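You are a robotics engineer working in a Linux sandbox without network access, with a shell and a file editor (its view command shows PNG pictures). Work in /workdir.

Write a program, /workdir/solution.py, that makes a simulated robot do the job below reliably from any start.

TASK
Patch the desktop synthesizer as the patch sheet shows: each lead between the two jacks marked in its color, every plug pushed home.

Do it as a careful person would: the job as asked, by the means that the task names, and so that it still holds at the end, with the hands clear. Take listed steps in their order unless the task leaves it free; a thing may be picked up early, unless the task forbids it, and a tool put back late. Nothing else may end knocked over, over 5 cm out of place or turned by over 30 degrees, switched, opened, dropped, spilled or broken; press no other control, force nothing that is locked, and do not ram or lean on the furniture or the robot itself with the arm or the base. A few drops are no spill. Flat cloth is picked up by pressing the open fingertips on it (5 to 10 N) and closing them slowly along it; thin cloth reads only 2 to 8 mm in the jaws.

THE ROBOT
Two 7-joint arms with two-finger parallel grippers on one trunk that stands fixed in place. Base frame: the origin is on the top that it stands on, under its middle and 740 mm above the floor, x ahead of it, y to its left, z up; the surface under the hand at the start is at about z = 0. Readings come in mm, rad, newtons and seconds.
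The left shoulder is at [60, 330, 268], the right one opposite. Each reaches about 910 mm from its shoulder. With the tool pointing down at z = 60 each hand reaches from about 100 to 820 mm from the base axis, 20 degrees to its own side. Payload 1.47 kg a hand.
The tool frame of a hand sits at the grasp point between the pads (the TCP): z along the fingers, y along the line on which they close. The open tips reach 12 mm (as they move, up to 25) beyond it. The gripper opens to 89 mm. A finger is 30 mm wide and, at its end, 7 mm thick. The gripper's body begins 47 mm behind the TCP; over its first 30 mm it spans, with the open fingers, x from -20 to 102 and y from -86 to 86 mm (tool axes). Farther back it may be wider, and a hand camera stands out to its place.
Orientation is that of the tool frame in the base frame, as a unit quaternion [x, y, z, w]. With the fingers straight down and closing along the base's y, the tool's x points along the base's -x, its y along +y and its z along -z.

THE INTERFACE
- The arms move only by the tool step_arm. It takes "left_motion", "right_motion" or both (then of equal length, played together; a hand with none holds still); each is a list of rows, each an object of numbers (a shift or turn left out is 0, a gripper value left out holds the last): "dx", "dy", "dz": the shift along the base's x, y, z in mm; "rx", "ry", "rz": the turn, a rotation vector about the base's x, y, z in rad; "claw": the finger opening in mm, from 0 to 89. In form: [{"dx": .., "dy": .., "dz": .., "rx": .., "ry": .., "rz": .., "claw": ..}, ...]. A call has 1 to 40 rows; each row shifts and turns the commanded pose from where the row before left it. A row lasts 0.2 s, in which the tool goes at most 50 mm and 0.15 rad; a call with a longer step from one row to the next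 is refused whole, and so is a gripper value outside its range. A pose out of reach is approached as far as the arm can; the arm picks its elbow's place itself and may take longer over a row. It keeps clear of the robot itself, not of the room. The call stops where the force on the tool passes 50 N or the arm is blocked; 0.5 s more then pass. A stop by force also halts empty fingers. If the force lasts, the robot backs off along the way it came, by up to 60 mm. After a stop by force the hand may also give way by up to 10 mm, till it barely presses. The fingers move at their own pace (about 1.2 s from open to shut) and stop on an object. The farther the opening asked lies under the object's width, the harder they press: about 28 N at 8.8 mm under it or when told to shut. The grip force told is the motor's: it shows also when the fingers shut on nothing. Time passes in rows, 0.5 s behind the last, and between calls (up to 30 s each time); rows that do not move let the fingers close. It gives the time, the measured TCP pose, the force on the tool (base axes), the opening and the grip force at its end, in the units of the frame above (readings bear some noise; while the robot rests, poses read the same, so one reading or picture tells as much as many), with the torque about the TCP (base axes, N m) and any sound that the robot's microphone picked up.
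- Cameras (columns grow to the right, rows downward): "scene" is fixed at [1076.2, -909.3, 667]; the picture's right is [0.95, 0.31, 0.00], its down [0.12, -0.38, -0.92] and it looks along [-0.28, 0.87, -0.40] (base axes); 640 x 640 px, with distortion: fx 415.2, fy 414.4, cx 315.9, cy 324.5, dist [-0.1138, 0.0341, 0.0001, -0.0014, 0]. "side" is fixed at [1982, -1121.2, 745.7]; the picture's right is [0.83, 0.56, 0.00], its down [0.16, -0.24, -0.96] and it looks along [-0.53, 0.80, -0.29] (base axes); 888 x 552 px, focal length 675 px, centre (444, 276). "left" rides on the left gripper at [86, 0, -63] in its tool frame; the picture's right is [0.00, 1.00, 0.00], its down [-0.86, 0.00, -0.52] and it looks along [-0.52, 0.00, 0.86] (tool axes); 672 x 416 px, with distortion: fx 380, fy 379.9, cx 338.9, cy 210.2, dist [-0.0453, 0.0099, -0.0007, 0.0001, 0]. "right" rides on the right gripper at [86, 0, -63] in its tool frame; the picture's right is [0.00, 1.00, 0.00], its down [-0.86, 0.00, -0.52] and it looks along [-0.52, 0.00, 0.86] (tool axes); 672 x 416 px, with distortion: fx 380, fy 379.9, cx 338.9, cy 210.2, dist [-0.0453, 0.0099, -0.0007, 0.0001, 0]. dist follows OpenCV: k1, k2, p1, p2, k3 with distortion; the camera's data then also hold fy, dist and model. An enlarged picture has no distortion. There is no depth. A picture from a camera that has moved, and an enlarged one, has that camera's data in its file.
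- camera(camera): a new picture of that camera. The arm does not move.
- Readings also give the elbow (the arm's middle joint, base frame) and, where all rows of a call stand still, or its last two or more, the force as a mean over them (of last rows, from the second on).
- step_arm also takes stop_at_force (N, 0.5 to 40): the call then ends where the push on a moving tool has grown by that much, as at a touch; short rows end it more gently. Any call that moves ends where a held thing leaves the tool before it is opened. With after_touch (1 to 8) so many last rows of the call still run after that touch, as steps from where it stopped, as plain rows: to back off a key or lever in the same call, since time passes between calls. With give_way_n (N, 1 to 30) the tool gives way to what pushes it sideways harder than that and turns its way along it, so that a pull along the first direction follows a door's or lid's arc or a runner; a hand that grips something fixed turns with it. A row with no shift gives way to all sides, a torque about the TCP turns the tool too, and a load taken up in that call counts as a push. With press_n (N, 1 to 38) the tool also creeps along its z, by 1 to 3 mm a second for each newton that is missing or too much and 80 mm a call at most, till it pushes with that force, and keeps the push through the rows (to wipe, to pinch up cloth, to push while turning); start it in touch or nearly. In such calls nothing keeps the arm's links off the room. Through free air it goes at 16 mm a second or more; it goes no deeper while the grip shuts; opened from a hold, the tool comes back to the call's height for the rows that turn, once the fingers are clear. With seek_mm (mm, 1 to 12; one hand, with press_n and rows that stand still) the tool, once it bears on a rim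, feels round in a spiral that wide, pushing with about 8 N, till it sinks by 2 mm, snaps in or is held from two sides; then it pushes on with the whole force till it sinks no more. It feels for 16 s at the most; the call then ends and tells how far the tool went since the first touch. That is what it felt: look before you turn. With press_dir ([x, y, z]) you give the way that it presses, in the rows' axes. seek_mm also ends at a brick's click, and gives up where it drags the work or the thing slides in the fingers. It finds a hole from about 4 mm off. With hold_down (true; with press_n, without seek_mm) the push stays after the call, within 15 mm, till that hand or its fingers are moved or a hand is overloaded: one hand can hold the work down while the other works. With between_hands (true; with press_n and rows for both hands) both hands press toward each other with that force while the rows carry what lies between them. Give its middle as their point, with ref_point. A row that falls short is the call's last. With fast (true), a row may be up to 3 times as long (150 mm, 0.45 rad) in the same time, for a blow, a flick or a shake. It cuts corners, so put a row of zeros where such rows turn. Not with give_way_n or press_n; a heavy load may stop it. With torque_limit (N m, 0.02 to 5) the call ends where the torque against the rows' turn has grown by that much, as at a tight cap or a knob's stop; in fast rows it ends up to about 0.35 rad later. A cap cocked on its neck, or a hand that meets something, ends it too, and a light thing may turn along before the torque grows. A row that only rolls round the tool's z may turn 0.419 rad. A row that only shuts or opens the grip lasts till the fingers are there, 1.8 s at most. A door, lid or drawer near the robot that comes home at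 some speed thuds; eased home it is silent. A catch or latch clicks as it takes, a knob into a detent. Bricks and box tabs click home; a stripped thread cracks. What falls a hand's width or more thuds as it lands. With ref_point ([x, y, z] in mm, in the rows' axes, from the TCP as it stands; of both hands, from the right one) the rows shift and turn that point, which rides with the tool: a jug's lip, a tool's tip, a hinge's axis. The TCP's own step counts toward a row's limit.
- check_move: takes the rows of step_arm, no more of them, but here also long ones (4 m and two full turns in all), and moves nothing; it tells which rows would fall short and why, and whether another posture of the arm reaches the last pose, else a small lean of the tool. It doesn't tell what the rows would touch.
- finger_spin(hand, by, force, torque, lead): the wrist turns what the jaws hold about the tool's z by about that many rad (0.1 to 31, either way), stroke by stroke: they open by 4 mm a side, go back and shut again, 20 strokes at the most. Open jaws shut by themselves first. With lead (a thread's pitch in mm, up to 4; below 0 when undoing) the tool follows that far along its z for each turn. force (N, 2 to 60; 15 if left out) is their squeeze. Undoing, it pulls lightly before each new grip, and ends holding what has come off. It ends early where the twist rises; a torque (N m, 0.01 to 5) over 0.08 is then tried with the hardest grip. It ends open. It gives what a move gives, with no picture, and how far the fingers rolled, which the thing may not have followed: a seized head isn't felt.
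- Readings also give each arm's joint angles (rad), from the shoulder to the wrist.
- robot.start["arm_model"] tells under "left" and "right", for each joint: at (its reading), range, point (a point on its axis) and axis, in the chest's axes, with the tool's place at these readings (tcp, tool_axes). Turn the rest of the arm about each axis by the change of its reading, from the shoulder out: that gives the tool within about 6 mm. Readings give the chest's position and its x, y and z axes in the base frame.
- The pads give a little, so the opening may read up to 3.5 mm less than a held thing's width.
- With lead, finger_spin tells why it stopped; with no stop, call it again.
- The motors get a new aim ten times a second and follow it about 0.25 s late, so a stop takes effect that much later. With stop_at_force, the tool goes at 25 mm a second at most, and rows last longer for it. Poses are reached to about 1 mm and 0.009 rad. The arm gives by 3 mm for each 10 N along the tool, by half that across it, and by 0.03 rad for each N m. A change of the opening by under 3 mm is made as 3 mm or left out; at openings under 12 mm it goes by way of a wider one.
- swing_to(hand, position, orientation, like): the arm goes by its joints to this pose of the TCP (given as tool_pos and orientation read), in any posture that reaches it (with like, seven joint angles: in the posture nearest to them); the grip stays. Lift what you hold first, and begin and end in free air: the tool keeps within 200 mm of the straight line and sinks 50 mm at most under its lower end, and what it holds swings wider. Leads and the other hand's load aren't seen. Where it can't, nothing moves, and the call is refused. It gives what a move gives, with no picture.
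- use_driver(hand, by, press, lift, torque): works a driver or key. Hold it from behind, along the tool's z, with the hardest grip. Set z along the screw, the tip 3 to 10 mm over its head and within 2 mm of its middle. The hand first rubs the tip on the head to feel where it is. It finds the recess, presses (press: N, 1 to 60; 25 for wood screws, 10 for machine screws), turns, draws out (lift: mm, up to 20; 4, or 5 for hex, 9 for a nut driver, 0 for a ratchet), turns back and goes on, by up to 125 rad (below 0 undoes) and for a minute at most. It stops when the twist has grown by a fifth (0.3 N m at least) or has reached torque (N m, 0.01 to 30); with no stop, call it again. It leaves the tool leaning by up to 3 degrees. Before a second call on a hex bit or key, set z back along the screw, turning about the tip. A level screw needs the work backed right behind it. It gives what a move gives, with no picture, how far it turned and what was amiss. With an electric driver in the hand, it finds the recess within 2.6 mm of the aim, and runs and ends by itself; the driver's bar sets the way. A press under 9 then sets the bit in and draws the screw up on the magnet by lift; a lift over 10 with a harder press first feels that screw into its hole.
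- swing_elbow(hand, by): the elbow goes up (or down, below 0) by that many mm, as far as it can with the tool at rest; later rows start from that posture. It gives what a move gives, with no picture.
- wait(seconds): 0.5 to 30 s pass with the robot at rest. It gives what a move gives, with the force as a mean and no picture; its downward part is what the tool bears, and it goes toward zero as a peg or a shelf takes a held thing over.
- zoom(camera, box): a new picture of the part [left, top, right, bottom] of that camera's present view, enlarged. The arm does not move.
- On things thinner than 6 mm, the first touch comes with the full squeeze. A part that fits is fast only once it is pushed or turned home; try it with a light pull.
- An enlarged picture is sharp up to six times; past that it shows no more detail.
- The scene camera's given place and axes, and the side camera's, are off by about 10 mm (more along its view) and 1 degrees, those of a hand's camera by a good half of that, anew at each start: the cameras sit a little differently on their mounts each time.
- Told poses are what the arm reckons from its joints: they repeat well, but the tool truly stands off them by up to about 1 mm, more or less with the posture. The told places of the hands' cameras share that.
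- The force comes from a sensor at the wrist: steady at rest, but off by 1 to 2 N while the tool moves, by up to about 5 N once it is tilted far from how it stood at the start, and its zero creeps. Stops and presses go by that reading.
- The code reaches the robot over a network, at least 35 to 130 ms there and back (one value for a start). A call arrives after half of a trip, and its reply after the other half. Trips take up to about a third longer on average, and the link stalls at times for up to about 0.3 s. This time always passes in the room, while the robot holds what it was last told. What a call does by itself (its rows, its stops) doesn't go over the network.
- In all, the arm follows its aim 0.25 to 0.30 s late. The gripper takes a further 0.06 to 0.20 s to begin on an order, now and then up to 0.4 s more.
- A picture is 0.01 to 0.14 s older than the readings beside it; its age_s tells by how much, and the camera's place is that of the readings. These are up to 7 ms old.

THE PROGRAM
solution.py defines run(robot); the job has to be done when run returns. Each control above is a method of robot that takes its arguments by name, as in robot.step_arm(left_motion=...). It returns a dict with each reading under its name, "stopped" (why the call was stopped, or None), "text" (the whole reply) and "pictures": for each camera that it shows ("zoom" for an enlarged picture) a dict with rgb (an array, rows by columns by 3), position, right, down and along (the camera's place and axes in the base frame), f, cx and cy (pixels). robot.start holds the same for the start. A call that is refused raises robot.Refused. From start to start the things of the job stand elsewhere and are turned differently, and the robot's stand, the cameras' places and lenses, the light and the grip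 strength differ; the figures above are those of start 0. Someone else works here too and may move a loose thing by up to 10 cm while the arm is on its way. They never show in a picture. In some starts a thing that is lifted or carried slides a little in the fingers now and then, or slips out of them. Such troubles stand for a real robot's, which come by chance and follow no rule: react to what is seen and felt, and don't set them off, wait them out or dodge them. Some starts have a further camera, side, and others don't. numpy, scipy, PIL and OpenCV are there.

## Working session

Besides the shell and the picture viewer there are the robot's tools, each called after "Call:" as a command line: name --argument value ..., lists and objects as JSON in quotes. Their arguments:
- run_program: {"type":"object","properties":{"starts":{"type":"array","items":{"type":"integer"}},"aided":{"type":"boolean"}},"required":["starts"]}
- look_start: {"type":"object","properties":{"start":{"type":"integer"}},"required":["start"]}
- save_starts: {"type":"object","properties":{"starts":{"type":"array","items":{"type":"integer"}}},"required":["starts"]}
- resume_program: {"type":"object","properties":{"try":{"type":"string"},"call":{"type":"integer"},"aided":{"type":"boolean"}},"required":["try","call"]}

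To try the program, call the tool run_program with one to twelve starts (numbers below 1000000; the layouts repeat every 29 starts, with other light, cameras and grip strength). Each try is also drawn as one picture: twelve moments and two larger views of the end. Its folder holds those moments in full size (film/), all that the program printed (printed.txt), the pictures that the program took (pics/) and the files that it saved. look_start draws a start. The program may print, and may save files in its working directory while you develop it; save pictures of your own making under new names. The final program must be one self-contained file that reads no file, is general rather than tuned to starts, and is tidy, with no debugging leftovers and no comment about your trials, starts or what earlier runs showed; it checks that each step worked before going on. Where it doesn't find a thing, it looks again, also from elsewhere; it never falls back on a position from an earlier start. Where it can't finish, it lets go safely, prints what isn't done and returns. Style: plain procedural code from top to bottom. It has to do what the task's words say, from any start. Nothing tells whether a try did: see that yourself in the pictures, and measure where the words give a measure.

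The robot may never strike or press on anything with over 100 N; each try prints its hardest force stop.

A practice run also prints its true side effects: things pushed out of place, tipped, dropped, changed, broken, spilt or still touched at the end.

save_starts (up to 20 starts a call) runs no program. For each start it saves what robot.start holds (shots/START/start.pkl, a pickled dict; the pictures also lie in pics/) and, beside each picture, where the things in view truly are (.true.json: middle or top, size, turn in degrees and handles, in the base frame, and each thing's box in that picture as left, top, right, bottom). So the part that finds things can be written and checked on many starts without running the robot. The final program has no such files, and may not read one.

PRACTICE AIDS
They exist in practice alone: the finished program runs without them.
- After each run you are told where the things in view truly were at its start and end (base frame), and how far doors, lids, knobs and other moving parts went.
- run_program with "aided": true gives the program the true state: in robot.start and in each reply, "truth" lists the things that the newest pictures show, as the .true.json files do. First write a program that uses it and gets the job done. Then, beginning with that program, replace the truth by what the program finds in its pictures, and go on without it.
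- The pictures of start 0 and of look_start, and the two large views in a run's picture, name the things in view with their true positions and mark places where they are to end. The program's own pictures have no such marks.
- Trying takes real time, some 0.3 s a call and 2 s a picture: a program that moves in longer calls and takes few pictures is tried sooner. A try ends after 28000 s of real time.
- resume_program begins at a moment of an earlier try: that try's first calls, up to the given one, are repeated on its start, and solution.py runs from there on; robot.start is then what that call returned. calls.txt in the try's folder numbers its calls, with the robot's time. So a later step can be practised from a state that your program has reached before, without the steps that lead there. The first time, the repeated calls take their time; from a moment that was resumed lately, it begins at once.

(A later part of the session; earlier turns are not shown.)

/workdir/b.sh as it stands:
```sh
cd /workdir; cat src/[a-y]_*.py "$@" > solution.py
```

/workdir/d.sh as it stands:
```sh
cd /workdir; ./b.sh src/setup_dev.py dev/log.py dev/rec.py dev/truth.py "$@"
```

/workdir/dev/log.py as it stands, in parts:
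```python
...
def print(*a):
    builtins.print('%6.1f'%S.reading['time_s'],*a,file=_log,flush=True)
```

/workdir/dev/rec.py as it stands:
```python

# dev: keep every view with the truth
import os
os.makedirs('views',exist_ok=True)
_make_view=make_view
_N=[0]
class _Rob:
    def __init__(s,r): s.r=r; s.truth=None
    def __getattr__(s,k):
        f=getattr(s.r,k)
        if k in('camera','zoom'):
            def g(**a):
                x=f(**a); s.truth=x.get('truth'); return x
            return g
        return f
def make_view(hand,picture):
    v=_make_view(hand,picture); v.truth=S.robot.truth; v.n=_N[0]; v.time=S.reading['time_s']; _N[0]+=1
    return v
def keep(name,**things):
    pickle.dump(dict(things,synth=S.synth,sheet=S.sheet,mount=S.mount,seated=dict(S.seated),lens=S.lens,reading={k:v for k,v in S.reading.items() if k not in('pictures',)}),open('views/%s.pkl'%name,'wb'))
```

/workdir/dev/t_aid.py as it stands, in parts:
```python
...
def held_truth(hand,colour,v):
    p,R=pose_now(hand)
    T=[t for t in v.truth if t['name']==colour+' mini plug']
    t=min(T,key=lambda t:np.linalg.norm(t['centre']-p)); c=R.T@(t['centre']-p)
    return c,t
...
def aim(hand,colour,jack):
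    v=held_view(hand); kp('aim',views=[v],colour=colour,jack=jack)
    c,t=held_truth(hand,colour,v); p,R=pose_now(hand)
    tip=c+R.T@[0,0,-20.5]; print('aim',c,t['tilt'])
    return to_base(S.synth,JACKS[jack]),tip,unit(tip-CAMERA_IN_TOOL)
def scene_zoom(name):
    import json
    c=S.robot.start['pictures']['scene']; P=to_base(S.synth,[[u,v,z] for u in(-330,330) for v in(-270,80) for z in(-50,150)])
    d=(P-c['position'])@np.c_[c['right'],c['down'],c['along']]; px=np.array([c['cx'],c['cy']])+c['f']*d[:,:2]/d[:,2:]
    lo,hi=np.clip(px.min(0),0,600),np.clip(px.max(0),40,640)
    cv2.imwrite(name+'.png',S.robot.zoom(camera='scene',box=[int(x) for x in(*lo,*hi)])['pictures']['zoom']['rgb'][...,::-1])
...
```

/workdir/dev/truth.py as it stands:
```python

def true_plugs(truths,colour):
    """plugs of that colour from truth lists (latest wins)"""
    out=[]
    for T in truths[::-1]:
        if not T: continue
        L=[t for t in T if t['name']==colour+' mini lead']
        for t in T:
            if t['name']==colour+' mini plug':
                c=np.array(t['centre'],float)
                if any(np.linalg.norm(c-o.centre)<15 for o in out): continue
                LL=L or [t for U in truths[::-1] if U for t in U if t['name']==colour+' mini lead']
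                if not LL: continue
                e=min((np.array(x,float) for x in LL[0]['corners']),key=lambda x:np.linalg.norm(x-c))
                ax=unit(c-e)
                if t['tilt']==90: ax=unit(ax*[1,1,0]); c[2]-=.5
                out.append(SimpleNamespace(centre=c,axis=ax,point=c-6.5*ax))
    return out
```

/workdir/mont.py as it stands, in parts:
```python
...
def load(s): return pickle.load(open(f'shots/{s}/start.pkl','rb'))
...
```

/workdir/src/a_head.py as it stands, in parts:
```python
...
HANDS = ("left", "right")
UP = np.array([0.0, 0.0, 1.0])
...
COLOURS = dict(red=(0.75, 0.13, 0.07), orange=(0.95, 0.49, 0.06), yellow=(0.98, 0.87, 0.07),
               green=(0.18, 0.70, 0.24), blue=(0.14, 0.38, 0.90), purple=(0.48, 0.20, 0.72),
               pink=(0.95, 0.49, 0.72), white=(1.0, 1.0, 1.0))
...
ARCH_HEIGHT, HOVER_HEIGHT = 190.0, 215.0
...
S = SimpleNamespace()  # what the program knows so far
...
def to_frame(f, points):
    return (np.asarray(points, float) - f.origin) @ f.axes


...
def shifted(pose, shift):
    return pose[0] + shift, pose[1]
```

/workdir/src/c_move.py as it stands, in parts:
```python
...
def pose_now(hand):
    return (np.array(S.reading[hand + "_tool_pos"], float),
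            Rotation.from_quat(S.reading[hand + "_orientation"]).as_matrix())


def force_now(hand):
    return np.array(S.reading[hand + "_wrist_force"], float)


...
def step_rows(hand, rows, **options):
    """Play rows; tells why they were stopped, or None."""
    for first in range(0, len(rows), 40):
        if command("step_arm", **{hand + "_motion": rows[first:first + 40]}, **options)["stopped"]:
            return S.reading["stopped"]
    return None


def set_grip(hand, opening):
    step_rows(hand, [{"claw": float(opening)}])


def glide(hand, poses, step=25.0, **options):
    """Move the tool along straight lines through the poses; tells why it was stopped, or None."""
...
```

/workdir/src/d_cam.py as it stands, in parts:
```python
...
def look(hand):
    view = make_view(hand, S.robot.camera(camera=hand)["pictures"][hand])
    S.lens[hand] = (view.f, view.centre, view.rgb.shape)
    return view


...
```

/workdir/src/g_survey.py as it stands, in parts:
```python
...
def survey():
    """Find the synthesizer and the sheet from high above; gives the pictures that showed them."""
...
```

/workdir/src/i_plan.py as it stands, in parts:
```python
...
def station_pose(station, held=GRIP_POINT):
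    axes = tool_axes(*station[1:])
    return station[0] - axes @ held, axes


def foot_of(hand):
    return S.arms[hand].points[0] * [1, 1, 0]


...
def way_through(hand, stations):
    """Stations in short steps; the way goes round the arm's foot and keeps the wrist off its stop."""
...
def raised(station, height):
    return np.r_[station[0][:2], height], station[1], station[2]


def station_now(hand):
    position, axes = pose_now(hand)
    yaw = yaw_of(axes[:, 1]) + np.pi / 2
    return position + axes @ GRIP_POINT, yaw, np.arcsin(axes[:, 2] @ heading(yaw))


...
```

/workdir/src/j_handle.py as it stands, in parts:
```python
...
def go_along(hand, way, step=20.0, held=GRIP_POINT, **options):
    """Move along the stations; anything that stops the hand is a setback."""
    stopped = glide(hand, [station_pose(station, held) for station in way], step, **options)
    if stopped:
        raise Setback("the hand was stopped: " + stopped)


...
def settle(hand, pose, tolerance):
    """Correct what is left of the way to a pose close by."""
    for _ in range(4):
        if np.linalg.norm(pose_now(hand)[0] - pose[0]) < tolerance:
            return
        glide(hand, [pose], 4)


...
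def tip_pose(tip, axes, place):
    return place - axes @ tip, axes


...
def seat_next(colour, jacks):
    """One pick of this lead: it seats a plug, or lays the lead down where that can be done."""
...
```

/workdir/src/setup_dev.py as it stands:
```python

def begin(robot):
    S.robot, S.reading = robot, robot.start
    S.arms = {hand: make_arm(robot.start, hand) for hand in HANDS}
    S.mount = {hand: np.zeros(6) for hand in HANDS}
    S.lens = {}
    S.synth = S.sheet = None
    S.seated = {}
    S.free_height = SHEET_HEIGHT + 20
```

View /workdir/tmp/m.png

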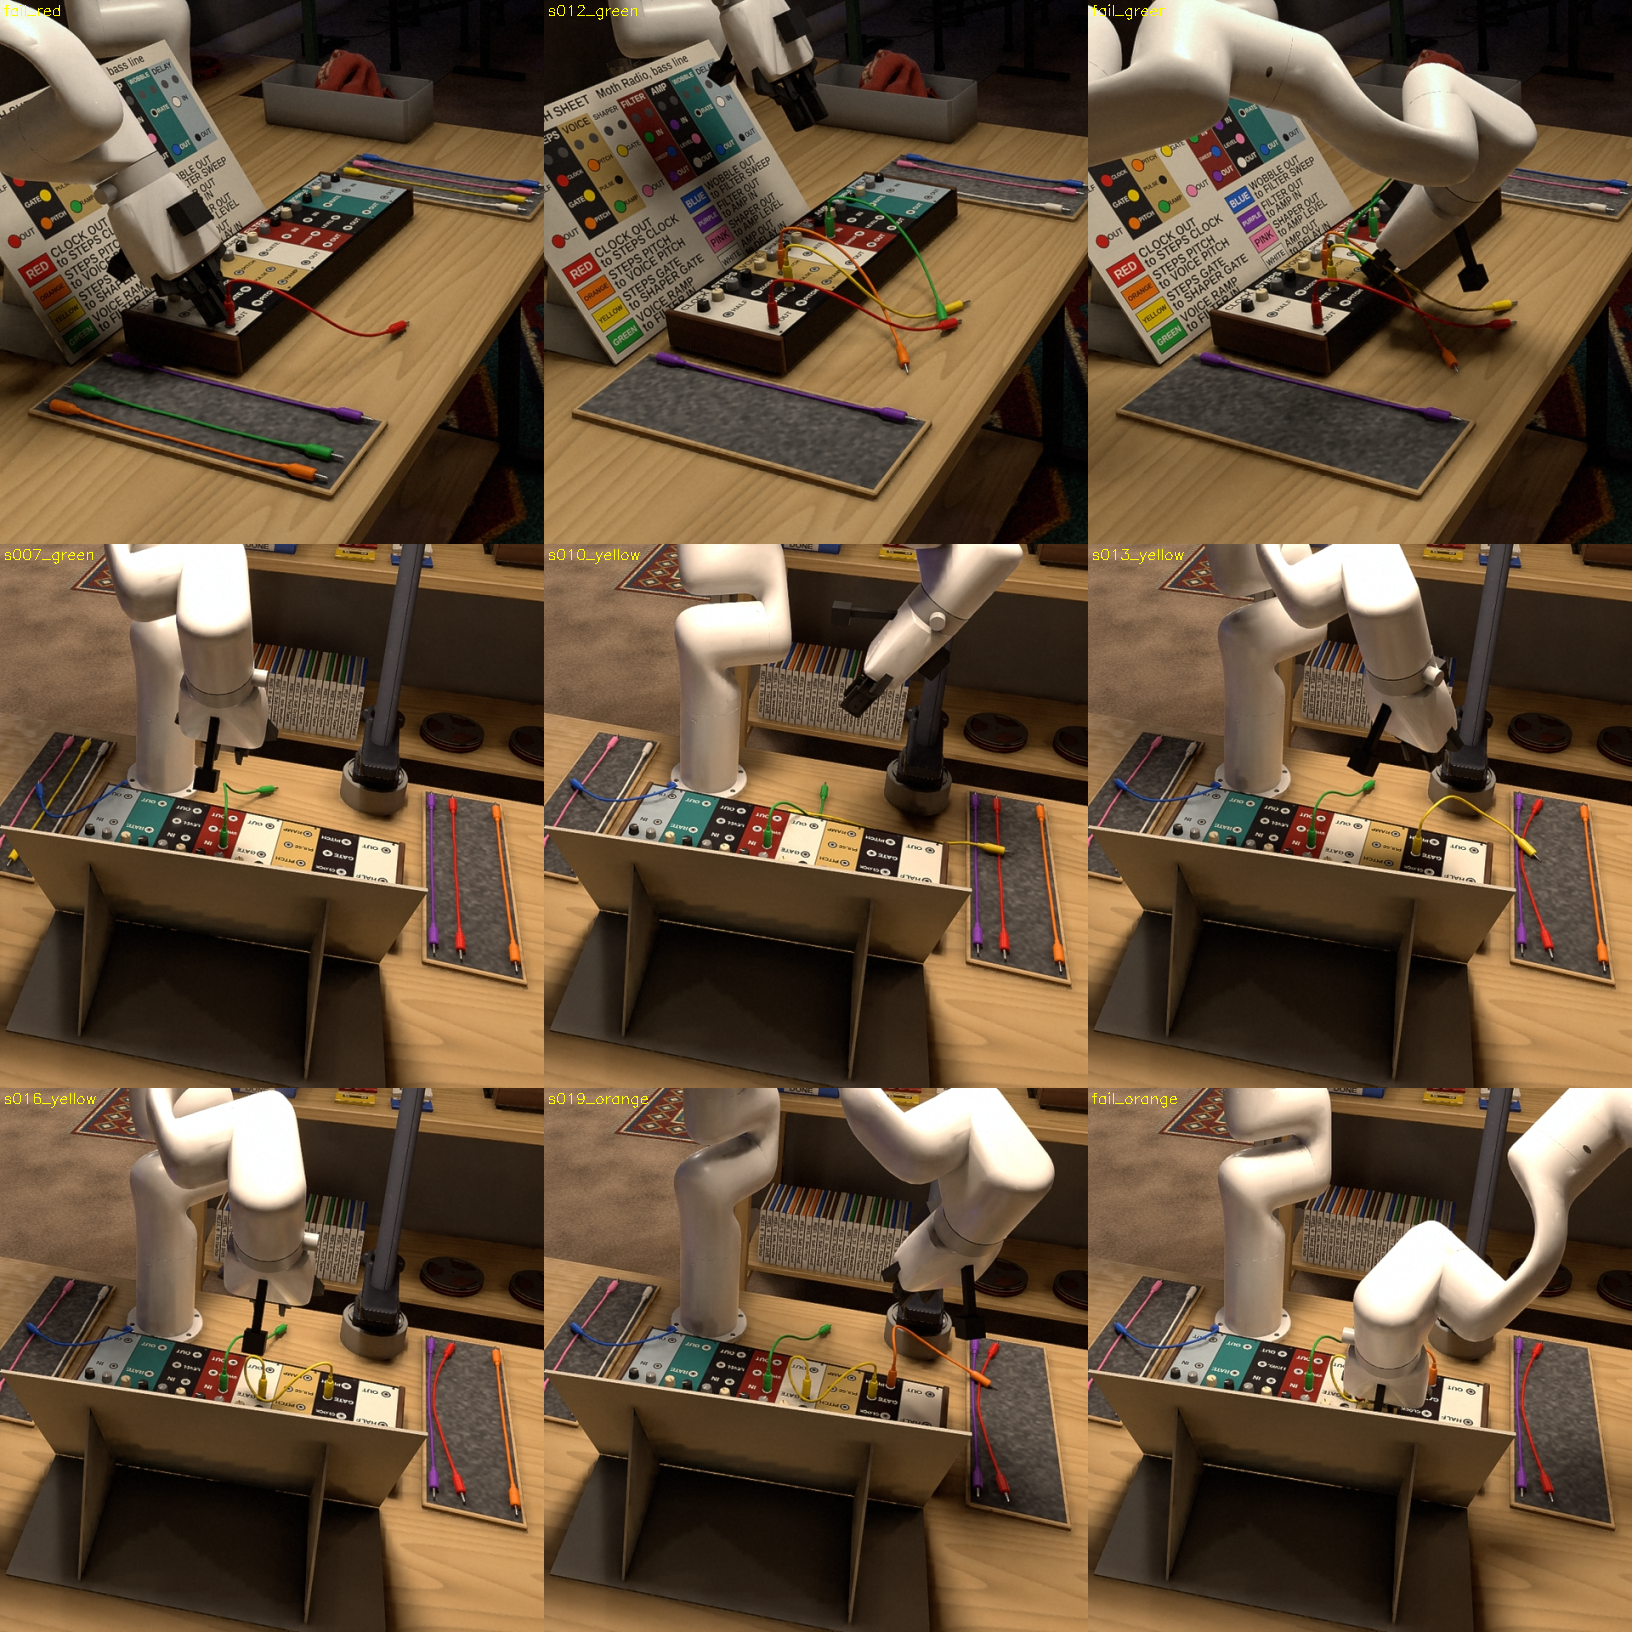

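```bash
cd /workdir; for e in 5 6 7; do echo "--e$e"; sed -n '/^def run/,$p' dev/e$e.py | cut -c1-150 | head -32; done; grep -E "plug|==" runs/010_start0/printed.txt | grep -v "\-2[0-9][0-9]\.[0-9 ]* .*ends" | cut -c1-90 | head -40
```

```text
--e5
def run(robot):
    setup(robot)
    swq('right',[0,-0.3,0,1.9,0,1.2,0])
    swq('right',[0.28,0,0,1.57,0,1.57,0])
    zoom('scene',[0,100,320,420],'a0')
    call('zoom',camera='side',box=[0,60,300,360]); 
    swq('left',[0,0,0,1.57,0,1.57,0])
    p,R=look_pose(np.array([330.,450,420]),[260,-330,330],[0,0,1]); swing('left',p,R)
    swq('right',[0,0,0,1.57,0,1.57,0]); snap('left','a1')
    swq('right',[-1.57,0,0,1.57,0,1.57,0]); snap('left','a2')
    swq('right',[-1.57,-0.3,0,0.8,0,1.1,0]); snap('left','a3')
    swq('right',[-1.57,0,0,2.9,0,1.57,0]); snap('left','a4')
    swq('right',[0,0,0,1.57,1.57,1.57,0]); snap('left','a5')
    swq('right',[0,0,0,1.57,-1.57,0,0]); snap('left','a6')
    swq('right',[0,0,0,1.57,0,1.57,0])
    swq('left',[0,0,0,1.57,0,1.57,0])
    p,R=look_pose(np.array([330.,-450,420]),[260,330,330],[0,0,1]); swing('right',p,R)
    snap('right','a7')
    swq('left',[-1.57,0,0,1.57,0,1.57,0]); snap('right','a8')
    swq('left',[-1.57,0,0,2.9,0,1.57,0]); snap('right','a9')
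--e6
def run(robot):
    setup(robot); h='right'
    go('left',[450,350,350],DOWN)
    e=60; s=25
    R=frame(0,90-e); d=np.array([1,0,0.])
    g=np.array([-15+4.7/np.cos(np.radians(e)),0,24.4])
    Gp=np.array([642+20.5-s,-209.8,13.5])
    swing(h,Gp+[0,0,200]-R@g,R)
    go(h,Gp+[0,0,15]-R@g,R,claw=24)
    go(h,Gp-R@g,R,step=8)
    grip(h,0); inhand(h,'green')
    go(h,[620,-210,250]); inhand(h,'green')
    R=frame(-1.4,-15)
    go(h,syn(-150,-180,250)-R@g,R)
    go(h,syn(-150,-92,80)-R@g,R); inhand(h,'green')
    zoom_at('scene',syn(-150,-92,50),30,'a0')
    grip(h,10.3); inhand(h,'green')
    k=1
    for v,z in [(-92,50),(-92,42),(-92,36),(-89,32),(-87,30),(-85,29)]:
        go(h,syn(-150,v,z)-R@g,R,step=3); inhand(h,'green')
        zoom_at('scene',syn(-150,-92,50),30,'a%d'%k); k+=1
    grip(h,0); inhand(h,'green')
    go(h,syn(-150,-95,35)-R@g,R,step=5); inhand(h,'green')
    go(h,syn(-150,-95,100)-R@g,R); inhand(h,'green')
    zoom(h,[240,200,440,380],'b0')
--e7
def run(robot):
    setup(robot); h='right'
    go('left',[450,350,350],DOWN)
    for n,(name,c,w,e,s) in enumerate([('orange',[642,-241.8],8,60,27),('green',[642,-209.8],10.3,60,27),('red',[643,-177.8],8,90,27)]):
        print('=====',name,w,e,s)
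        R=frame(0,90-e)
        g=np.array([-15+4.7/np.cos(np.radians(e)),0,24.4]) if e<90 else np.array([-3,0,19.8])
        Gp=np.array([c[0]+20.5-s,c[1],13.5])
        swing(h,Gp+[0,0,200]-R@g,R)
        go(h,Gp+[0,0,15]-R@g,R,claw=24)
        go(h,Gp-R@g,R,step=8)
        grip(h,w); inhand(h,name)
        go(h,[600,c[1],150]); go(h,[470,c[1],330]); inhand(h,name)
        R=frame(-1.4,0); u=-150+n*0; g=np.array([-15,0,24.4])
        go(h,syn(u-200,-150,330)-R@g,R)
        go(h,syn(u-120,-150,120)-R@g,R)
        go(h,syn(u,-82,70)-R@g,R); inhand(h,name)
        k=1
        for v,z in [(-82,52),(-82,46),(-82,40),(-82,34),(-82,28),(-81,28)]:
            go(h,syn(u,v,z)-R@g,R,step=3); inhand(h,name)
            if k in(1,3,5): zoom_at('scene',syn(-150,-92,50),25,'a%d%d'%(n,k))
            k+=1
        go(h,syn(u,-95,35)-R@g,R,step=5); inhand(h,name)
        grip(h,0); inhand(h,name)
        go(h,syn(u,-95,100)-R@g,R); inhand(h,name)
        zoom(h,[240,200,440,380],'a%d9'%n)
        go(h,[600,100,350]); go(h,[600,250,60]);  grip(h,30); go(h,[600,250,250]); go(h,[600,-100,300])
===== orange 8 60 27
          plug [642.0, -240.0, 14.0] tilt 90 yaw -97.0 in tool [ 0.25 -1.22 27.67]
          plug [484.0, -241.0, 306.0] tilt 90 yaw -96.0 in tool [-0.64 -0.99 27.61]
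          plug [499.0, -38.0, 67.0] tilt 60 yaw 179.0 in tool [-0.25 -1.9  27.9 ]
          plug [499.0, -37.0, 49.0] tilt 60 yaw 179.0 in tool [-0.15 -0.65 27.7 ]
          plug [500.0, -36.0, 46.0] tilt 60 yaw 179.0 in tool [-1.35 -1.11 27.5 ]
          plug [500.0, -39.0, 34.0] tilt 44 yaw 179.0 in tool [-2.31 -0.28 31.1 ]
          plug [500.0, -39.0, 30.0] tilt 44 yaw 179.0 in tool [-2.19 -0.38 29.29]
          plug [500.0, -38.0, 24.0] tilt 42 yaw 179.0 in tool [-2.   -0.64 29.39]
          plug [497.0, -38.0, 22.0] tilt 34 yaw 179.0 in tool [-2.86 -0.8  29.88]
          plug [497.0, -35.0, 23.0] tilt 28 yaw 179.0 in tool [-2.33 -1.47 30.56]
          plug [497.0, -35.0, 23.0] tilt 28 yaw 179.0 in tool [-2.6  -1.56 30.56]
          plug [509.0, -37.0, 94.0] tilt 29 yaw 179.0 in tool [-3.38 -1.47 31.03]
===== green 10.3 60 27
          plug [640.0, -210.0, 14.0] tilt 90 yaw -87.0 in tool [-1.69 -0.74 26.51]
          plug [482.0, -210.0, 306.0] tilt 90 yaw -70.0 in tool [-1.25 -0.93 26.67]
          plug [496.0, -38.0, 68.0] tilt 60 yaw 178.0 in tool [-3.7  -1.54 26.7 ]
          plug [496.0, -37.0, 50.0] tilt 60 yaw 179.0 in tool [-2.64 -1.19 26.79]
          plug [496.0, -37.0, 42.0] tilt 44 yaw 178.0 in tool [-3.41 -0.83 28.51]
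          plug [495.0, -37.0, 35.0] tilt 27 yaw 178.0 in tool [-4.48 -1.15 29.1 ]
          plug [493.0, -37.0, 28.0] tilt 19 yaw 179.0 in tool [-5.32 -1.42 30.01]
          plug [495.0, -37.0, 23.0] tilt 20 yaw 179.0 in tool [-4.84 -0.76 29.99]
          plug [493.0, -37.0, 23.0] tilt 19 yaw 179.0 in tool [-5.21 -1.56 29.81]
          plug [507.0, -37.0, 29.0] tilt 20 yaw 179.0 in tool [-5.58 -1.64 30.25]
          plug [507.0, -37.0, 29.0] tilt 20 yaw 179.0 in tool [-5.31 -1.06 29.97]
          plug [508.0, -37.0, 93.0] tilt 19 yaw 179.0 in tool [-5.08 -1.58 29.91]
===== red 8 90 27
          plug [642.0, -176.0, 14.0] tilt 90 yaw 90.0 in tool [ 3.04 -1.22 19.2 ]
          plug [472.0, -177.0, 310.0] tilt 90 yaw 90.0 in tool [ 2.4  -0.92 19.6 ]
          plug [502.0, -38.0, 74.0] tilt 90 yaw -4.0 in tool [ 2.17 -0.63 19.71]
          plug [501.0, -37.0, 57.0] tilt 90 yaw 135.0 in tool [ 1.79 -1.4  19.49]
          plug [501.0, -37.0, 50.0] tilt 90 yaw -6.0 in tool [ 1.84 -1.34 19.91]
          plug [501.0, -38.0, 45.0] tilt 90 yaw 108.0 in tool [ 2.03 -0.6  20.3 ]
          plug [501.0, -37.0, 41.0] tilt 90 yaw 134.0 in tool [ 1.91 -0.4  19.19]
          plug [502.0, -37.0, 34.0] tilt 81 yaw 173.0 in tool [ 2.14 -0.91 18.91]
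          plug [502.0, -37.0, 34.0] tilt 79 yaw 173.0 in tool [ 2.12 -1.28 18.52]
          plug [513.0, -39.0, 38.0] tilt 78 yaw 176.0 in tool [ 2.76 -1.34 18.19]
          plug [513.0, -39.0, 38.0] tilt 78 yaw 176.0 in tool [ 2.97 -1.15 18.29]
          plug [515.0, -37.0, 106.0] tilt 78 yaw 175.0 in tool [ 2.91 -1.63 17.97]
```

```bash
cd /workdir; cat > dev/quick.py <<'E'

# dev: skip the survey, take the layout from an earlier run
import re
START=int(re.search(r'start(\d+)',os.getcwd()).group(1)) if 'start' in os.getcwd() else None
def quick(robot,layout=0):
    begin(_Rob(robot))
    d=pickle.load(open('/workdir/runs/016_start%d/views/survey.pkl'%layout,'rb'))
    S.synth,S.sheet,S.lens,S.free_height=d['synth'],d['sheet'],d['lens'],ARCH_HEIGHT
    T=[v.truth for v in d['views']+d['cal']]
    S.lying={c:true_plugs(T,c) for c in COLOURS}
    S.table=cv2.convexHull(np.array([p.point[:2] for P in S.lying.values() for p in P]+[foot_of(h)[:2] for h in HANDS],np.float32))
    step_rows('left',[{'claw':24.0}]); step_rows('right',[{'claw':24.0}])
E
cat > dev/x1.py <<'E'

import time
def tl(tag,hand,colour):
    v=look(hand); c,t=held_truth(hand,colour,v)
    print('   ',tag,'tilt',t['tilt'],'in tool',c.round(1),'at',to_frame(S.synth,station_now(hand)[0]).round(1),'F',force_now(hand),'w',S.reading[hand+'_grip_width'],S.reading[hand+'_grip_force'],(S.reading['stopped'] or '')[:30])
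def pick_up(plan):
    hand, pick = plan.hand, plan.pick
    go_along(hand, way_through(hand, [station_now(hand), raised(pick, HOVER_HEIGHT), raised(pick, pick[0][2] + 14)]), 40)
    if glide(hand, [station_pose(pick)], 4, stop_at_force=5): print('touched at pick'); glide(hand, [shifted(pose_now(hand), UP)])
    else: settle(hand, station_pose(pick), 0.8)
    set_grip(hand, X.claw); tl('picked',hand,X.colour)
def stand_up(plan):
    hand=plan.hand; a,b,c=plan.pivot; tl('start',hand,X.colour)
    for s in (.6,.8,1.0)+((1.12,) if X.claw<10.2 else ()):
        glide(hand,[station_pose((a[0]+(b[0]-a[0])*s,a[1],0))],5,stop_at_force=12); tl('pivot %.2f'%s,hand,X.colour)
    if X.claw: set_grip(hand,0)
    tl('firm',hand,X.colour)
    go_along(hand,[c],6)
def push_in(hand, colour, jack):
    hole, tip, sight = aim(hand, colour, jack)
    axes = pose_now(hand)[1]
    glide(hand, [tip_pose(tip, axes, hole + 2.5 * UP)], 4)
    settle(hand, tip_pose(tip, axes, hole + 2.5 * UP), 0.5)
    def depth():
        position, axes = pose_now(hand)
        return (hole - position - axes @ tip)[2]
    def say(t): print('   ',t,'depth %.1f'%depth(),'F',force_now(hand),'snap' in S.reading['text'],(S.reading['stopped'] or '')[:70])
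    zero=force_now(hand)
    for off in ((0,0),(1.2,0),(-1.2,0),(0,1.2),(0,-1.2),(1.2,1.2),(-1.2,-1.2),(1.2,-1.2),(-1.2,1.2)):
        h2=hole+np.r_[off,0]
        if any(off): glide(hand, [shifted(pose_now(hand),2.5*UP),tip_pose(tip, axes, h2 + 2.5 * UP)], 4)
        glide(hand, [tip_pose(tip, axes, h2 - 4.5 * UP)], 1.5); say('enter')
        if depth()>2.5: break
    if X.mode=='give':
        step_rows(hand,[{'dz':-1.5}]*14,give_way_n=2,stop_at_force=26); say('give')
    else:
        for k in range(12):
            F=force_now(hand)-zero
            step_rows(hand,[dict(dx=F[0]*.2,dy=F[1]*.2,dz=-2.5 if F[2]<26 else 0)]); say('adm')
            if 'snap' in S.reading['text']: break
        F=force_now(hand)-zero; step_rows(hand,[dict(dx=F[0]*.2,dy=F[1]*.2,dz=F[2]*.25)]); say('relax')
    tl('end',hand,colour); print('    plug z',held_truth(hand,colour,look(hand))[1]['centre'])
_ways=ways_to_seat
def ways_to_seat(colour,jacks,anchor,arches):
    return [w for w in _ways(colour,jacks,anchor,arches) if w[3][1]==(X.pin and anchor is None)]
X=SimpleNamespace(colour='orange')
def run(robot):
    quick(robot); t0=time.time()
    X.claw,X.pin,X.mode=[(10.3,False,'give'),(10.0,False,'adm'),(0,False,'give'),(10.0,True,'adm'),(0,True,'give'),(10.3,True,'adm')][START//29]
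    print(X)
    for k in range(2):
        seat_next('orange',[4,5]); scene_zoom('s%d'%k); print('real',time.time()-t0,time.process_time())
E
sed -i '/^def run/,$d' dev/t_aid.py; ./d.sh dev/t_aid.py dev/quick.py dev/x1.py
```

```text
(no output)
```

Call:
run_program --starts '[0,29,58,87,116,145]' --aided true

```text
start 0: the program ran to its end; ended at 150 s after 109 calls; force stops 1, the hardest at 50 N; side effects: none; picture: runs/018_start0/film.png
truly, at the start (base frame, mm): red mini lead middle [489.0, -176.0, 11.0]; red mini plug middle [643.0, -178.0, 14.0], turned -93.0 degrees; red mini plug middle [336.0, -174.0, 14.0], turned 87.0 degrees; orange mini lead middle [488.0, -240.0, 11.0]; orange mini plug middle [642.0, -242.0, 14.0], turned -93.0 degrees; orange mini plug middle [335.0, -238.0, 14.0], turned 87.0 degrees; yellow mini lead middle [481.0, 430.0, 11.0]; yellow mini plug middle [635.0, 426.0, 14.0], turned -94.0 degrees; yellow mini plug middle [328.0, 434.0, 14.0], turned 86.0 degrees; green mini lead middle [489.0, -208.0, 11.0]; green mini plug middle [642.0, -210.0, 14.0], turned -93.0 degrees; green mini plug middle [335.0, -206.0, 14.0], turned 87.0 degrees; blue mini lead middle [483.0, 494.0, 11.0]; blue mini plug middle [636.0, 490.0, 14.0], turned -94.0 degrees; purple mini lead middle [490.0, -144.0, 11.0]; purple mini plug middle [643.0, -146.0, 14.0], turned -93.0 degrees
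truly, at the end (base frame, mm): red mini lead middle [489.0, -176.0, 11.0]; red mini plug middle [643.0, -178.0, 14.0], turned -92.0 degrees; red mini plug middle [336.0, -174.0, 14.0], turned 88.0 degrees; orange mini lead middle [353.0, -19.0, 92.0]; orange mini plug middle [395.0, 22.0, 59.0], turned 150.0 degrees; orange mini plug middle [403.0, 3.0, 56.0], turned 163.0 degrees; yellow mini lead middle [481.0, 430.0, 11.0]; yellow mini plug middle [635.0, 426.0, 14.0], turned -94.0 degrees; yellow mini plug middle [328.0, 434.0, 14.0], turned 86.0 degrees; green mini lead middle [489.0, -208.0, 11.0]; green mini plug middle [642.0, -210.0, 14.0], turned -92.0 degrees; green mini plug middle [335.0, -206.0, 14.0], turned 88.0 degrees; blue mini lead middle [483.0, 494.0, 11.0]; blue mini plug middle [636.0, 490.0, 14.0], turned -94.0 degrees; blue mini plug middle [329.0, 498.0, 14.0], turned 86.0 degrees; purple mini lead middle [490.0, -144.0, 11.0]

start 29: the program ran to its end; ended at 172 s after 136 calls; force stops 0; side effects: none; picture: runs/018_start29/film.png
truly, at the start (base frame, mm): red mini lead middle [489.0, -176.0, 11.0]; red mini plug middle [643.0, -178.0, 14.0], turned -93.0 degrees; red mini plug middle [336.0, -174.0, 14.0], turned 87.0 degrees; orange mini lead middle [488.0, -240.0, 11.0]; orange mini plug middle [642.0, -242.0, 14.0], turned -93.0 degrees; orange mini plug middle [335.0, -238.0, 14.0], turned 87.0 degrees; yellow mini lead middle [481.0, 430.0, 11.0]; yellow mini plug middle [635.0, 426.0, 14.0], turned -94.0 degrees; yellow mini plug middle [328.0, 434.0, 14.0], turned 86.0 degrees; green mini lead middle [489.0, -208.0, 11.0]; green mini plug middle [642.0, -210.0, 14.0], turned -93.0 degrees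; green mini plug middle [335.0, -206.0, 14.0], turned 87.0 degrees; blue mini lead middle [483.0, 494.0, 11.0]; blue mini plug middle [636.0, 490.0, 14.0], turned -94.0 degrees; blue mini plug middle [329.0, 498.0, 14.0], turned 86.0 degrees; purple mini lead middle [490.0, -144.0, 11.0]
truly, at the end (base frame, mm): red mini lead middle [489.0, -176.0, 11.0]; red mini plug middle [643.0, -178.0, 14.0], turned -92.0 degrees; red mini plug middle [336.0, -174.0, 14.0], turned 88.0 degrees; orange mini lead middle [336.0, 10.0, 55.0]; orange mini plug middle [399.0, 39.0, 56.0], turned -125.0 degrees; orange mini plug middle [421.0, 2.0, 57.0], turned 140.0 degrees; yellow mini lead middle [481.0, 430.0, 11.0]; yellow mini plug middle [635.0, 426.0, 14.0], turned -94.0 degrees; yellow mini plug middle [328.0, 434.0, 14.0], turned 86.0 degrees; green mini lead middle [489.0, -207.0, 11.0]; green mini plug middle [642.0, -210.0, 14.0], turned -92.0 degrees; green mini plug middle [335.0, -206.0, 14.0], turned 89.0 degrees; blue mini lead middle [483.0, 494.0, 11.0]; blue mini plug middle [636.0, 490.0, 14.0], turned -94.0 degrees; blue mini plug middle [329.0, 498.0, 14.0], turned 86.0 degrees; purple mini lead middle [490.0, -144.0, 11.0]

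start 58: the program ran to its end; ended at 171 s after 122 calls; force stops 0; side effects: none; picture: runs/018_start58/film.png
truly, at the start (base frame, mm): red mini lead middle [489.0, -176.0, 11.0]; red mini plug middle [643.0, -178.0, 14.0], turned -93.0 degrees; red mini plug middle [336.0, -174.0, 14.0], turned 87.0 degrees; orange mini lead middle [488.0, -240.0, 11.0]; orange mini plug middle [642.0, -242.0, 14.0], turned -93.0 degrees; orange mini plug middle [335.0, -238.0, 14.0], turned 87.0 degrees; yellow mini lead middle [481.0, 430.0, 11.0]; yellow mini plug middle [635.0, 426.0, 14.0], turned -94.0 degrees; yellow mini plug middle [328.0, 434.0, 14.0], turned 86.0 degrees; green mini lead middle [489.0, -208.0, 11.0]; green mini plug middle [642.0, -210.0, 14.0], turned -93.0 degrees; green mini plug middle [335.0, -206.0, 14.0], turned 87.0 degrees; blue mini lead middle [483.0, 494.0, 11.0]; blue mini plug middle [636.0, 490.0, 14.0], turned -94.0 degrees; purple mini lead middle [490.0, -144.0, 11.0]; purple mini plug middle [643.0, -146.0, 14.0], turned -93.0 degrees
truly, at the end (base frame, mm): red mini lead middle [489.0, -176.0, 11.0]; red mini plug middle [643.0, -178.0, 14.0], turned -92.0 degrees; red mini plug middle [336.0, -174.0, 14.0], turned 88.0 degrees; orange mini lead middle [331.0, 15.0, 58.0]; orange mini plug middle [388.0, 4.0, 57.0], turned 131.0 degrees; orange mini plug middle [406.0, 102.0, 56.0], turned 148.0 degrees; yellow mini lead middle [481.0, 430.0, 11.0]; yellow mini plug middle [635.0, 426.0, 14.0], turned -94.0 degrees; yellow mini plug middle [328.0, 434.0, 14.0], turned 86.0 degrees; green mini lead middle [489.0, -206.0, 11.0]; green mini plug middle [642.0, -210.0, 14.0], turned -93.0 degrees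; green mini plug middle [336.0, -206.0, 14.0], turned 89.0 degrees; blue mini lead middle [483.0, 494.0, 11.0]; blue mini plug middle [636.0, 490.0, 14.0], turned -94.0 degrees; blue mini plug middle [329.0, 498.0, 14.0], turned 86.0 degrees; purple mini lead middle [490.0, -144.0, 11.0]

start 87: the program ran to its end; ended at 160 s after 127 calls; force stops 0; side effects: skiff lead orange is still touched; picture: runs/018_start87/film.png
truly, at the start (base frame, mm): red mini lead middle [489.0, -176.0, 11.0]; red mini plug middle [643.0, -178.0, 14.0], turned -93.0 degrees; red mini plug middle [336.0, -174.0, 14.0], turned 87.0 degrees; orange mini lead middle [488.0, -240.0, 11.0]; orange mini plug middle [642.0, -242.0, 14.0], turned -93.0 degrees; orange mini plug middle [335.0, -238.0, 14.0], turned 87.0 degrees; yellow mini lead middle [481.0, 430.0, 11.0]; yellow mini plug middle [635.0, 426.0, 14.0], turned -94.0 degrees; green mini lead middle [489.0, -208.0, 11.0]; green mini plug middle [642.0, -210.0, 14.0], turned -93.0 degrees; green mini plug middle [335.0, -206.0, 14.0], turned 87.0 degrees; blue mini lead middle [483.0, 494.0, 11.0]; blue mini plug middle [636.0, 490.0, 14.0], turned -94.0 degrees; blue mini plug middle [329.0, 498.0, 14.0], turned 86.0 degrees; purple mini lead middle [490.0, -144.0, 11.0]; purple mini plug middle [643.0, -146.0, 14.0], turned -93.0 degrees
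truly, at the end (base frame, mm): red mini lead middle [489.0, -176.0, 11.0]; red mini plug middle [643.0, -178.0, 14.0], turned -93.0 degrees; red mini plug middle [336.0, -174.0, 14.0], turned 87.0 degrees; orange mini lead middle [445.0, -3.0, 186.0]; orange mini plug middle [514.0, -30.0, 182.0], turned -142.0 degrees; orange mini plug middle [395.0, 22.0, 57.0], turned 0.0 degrees; yellow mini lead middle [481.0, 430.0, 11.0]; yellow mini plug middle [635.0, 426.0, 14.0], turned -94.0 degrees; yellow mini plug middle [328.0, 434.0, 14.0], turned 86.0 degrees; green mini lead middle [489.0, -208.0, 11.0]; green mini plug middle [642.0, -210.0, 14.0], turned -93.0 degrees; green mini plug middle [335.0, -206.0, 14.0], turned 87.0 degrees; blue mini lead middle [483.0, 494.0, 11.0]; blue mini plug middle [636.0, 490.0, 14.0], turned -94.0 degrees; blue mini plug middle [329.0, 498.0, 14.0], turned 86.0 degrees; purple mini lead middle [490.0, -144.0, 11.0]

start 116: the program ran to its end; ended at 156 s after 111 calls; force stops 0; side effects: skiff lead orange is still touched; picture: runs/018_start116/film.png
truly, at the start (base frame, mm): red mini lead middle [489.0, -176.0, 11.0]; red mini plug middle [643.0, -178.0, 14.0], turned -93.0 degrees; red mini plug middle [336.0, -174.0, 14.0], turned 87.0 degrees; orange mini lead middle [488.0, -240.0, 11.0]; orange mini plug middle [642.0, -242.0, 14.0], turned -93.0 degrees; orange mini plug middle [335.0, -238.0, 14.0], turned 87.0 degrees; yellow mini lead middle [481.0, 430.0, 11.0]; yellow mini plug middle [635.0, 426.0, 14.0], turned -94.0 degrees; yellow mini plug middle [328.0, 434.0, 14.0], turned 86.0 degrees; green mini lead middle [489.0, -208.0, 11.0]; green mini plug middle [642.0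, -210.0, 14.0], turned -93.0 degrees; green mini plug middle [335.0, -206.0, 14.0], turned 87.0 degrees; blue mini lead middle [483.0, 494.0, 11.0]; blue mini plug middle [636.0, 490.0, 14.0], turned -94.0 degrees; blue mini plug middle [329.0, 498.0, 14.0], turned 86.0 degrees; purple mini lead middle [490.0, -144.0, 11.0]
truly, at the end (base frame, mm): red mini lead middle [489.0, -176.0, 11.0]; red mini plug middle [643.0, -178.0, 14.0], turned -93.0 degrees; red mini plug middle [336.0, -174.0, 14.0], turned 87.0 degrees; orange mini lead middle [456.0, -5.0, 176.0]; orange mini plug middle [537.0, -40.0, 158.0], turned -153.0 degrees; orange mini plug middle [395.0, 22.0, 57.0], turned 0.0 degrees; yellow mini lead middle [481.0, 430.0, 11.0]; yellow mini plug middle [635.0, 426.0, 14.0], turned -94.0 degrees; yellow mini plug middle [328.0, 434.0, 14.0], turned 86.0 degrees; green mini lead middle [489.0, -208.0, 11.0]; green mini plug middle [642.0, -210.0, 14.0], turned -93.0 degrees; green mini plug middle [335.0, -206.0, 14.0], turned 87.0 degrees; blue mini lead middle [483.0, 494.0, 11.0]; blue mini plug middle [636.0, 490.0, 14.0], turned -94.0 degrees; blue mini plug middle [329.0, 498.0, 14.0], turned 86.0 degrees; purple mini lead middle [490.0, -144.0, 11.0]

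start 145: the program ran to its end; ended at 147 s after 119 calls; force stops 0; side effects: none; picture: runs/018_start145/film.png
truly, at the start (base frame, mm): red mini lead middle [489.0, -176.0, 11.0]; red mini plug middle [643.0, -178.0, 14.0], turned -93.0 degrees; red mini plug middle [336.0, -174.0, 14.0], turned 87.0 degrees; orange mini lead middle [488.0, -240.0, 11.0]; orange mini plug middle [642.0, -242.0, 14.0], turned -93.0 degrees; orange mini plug middle [335.0, -238.0, 14.0], turned 87.0 degrees; yellow mini lead middle [481.0, 430.0, 11.0]; yellow mini plug middle [635.0, 426.0, 14.0], turned -94.0 degrees; yellow mini plug middle [328.0, 434.0, 14.0], turned 86.0 degrees; green mini lead middle [489.0, -208.0, 11.0]; green mini plug middle [642.0, -210.0, 14.0], turned -93.0 degrees; green mini plug middle [335.0, -206.0, 14.0], turned 87.0 degrees; blue mini lead middle [483.0, 494.0, 11.0]; blue mini plug middle [636.0, 490.0, 14.0], turned -94.0 degrees; blue mini plug middle [329.0, 498.0, 14.0], turned 86.0 degrees; purple mini lead middle [490.0, -144.0, 11.0]
truly, at the end (base frame, mm): red mini lead middle [489.0, -176.0, 11.0]; red mini plug middle [643.0, -178.0, 14.0], turned -93.0 degrees; red mini plug middle [336.0, -174.0, 14.0], turned 87.0 degrees; orange mini lead middle [436.0, 3.0, 142.0]; orange mini plug middle [458.0, -34.0, 57.0], turned -135.0 degrees; orange mini plug middle [395.0, 22.0, 57.0], turned 0.0 degrees; yellow mini lead middle [481.0, 430.0, 11.0]; yellow mini plug middle [635.0, 426.0, 14.0], turned -94.0 degrees; yellow mini plug middle [328.0, 434.0, 14.0], turned 86.0 degrees; green mini lead middle [489.0, -208.0, 11.0]; green mini plug middle [642.0, -210.0, 14.0], turned -93.0 degrees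; green mini plug middle [335.0, -206.0, 14.0], turned 87.0 degrees; blue mini lead middle [483.0, 494.0, 11.0]; blue mini plug middle [636.0, 490.0, 14.0], turned -94.0 degrees; blue mini plug middle [329.0, 498.0, 14.0], turned 86.0 degrees; purple mini lead middle [490.0, -144.0, 11.0]
```

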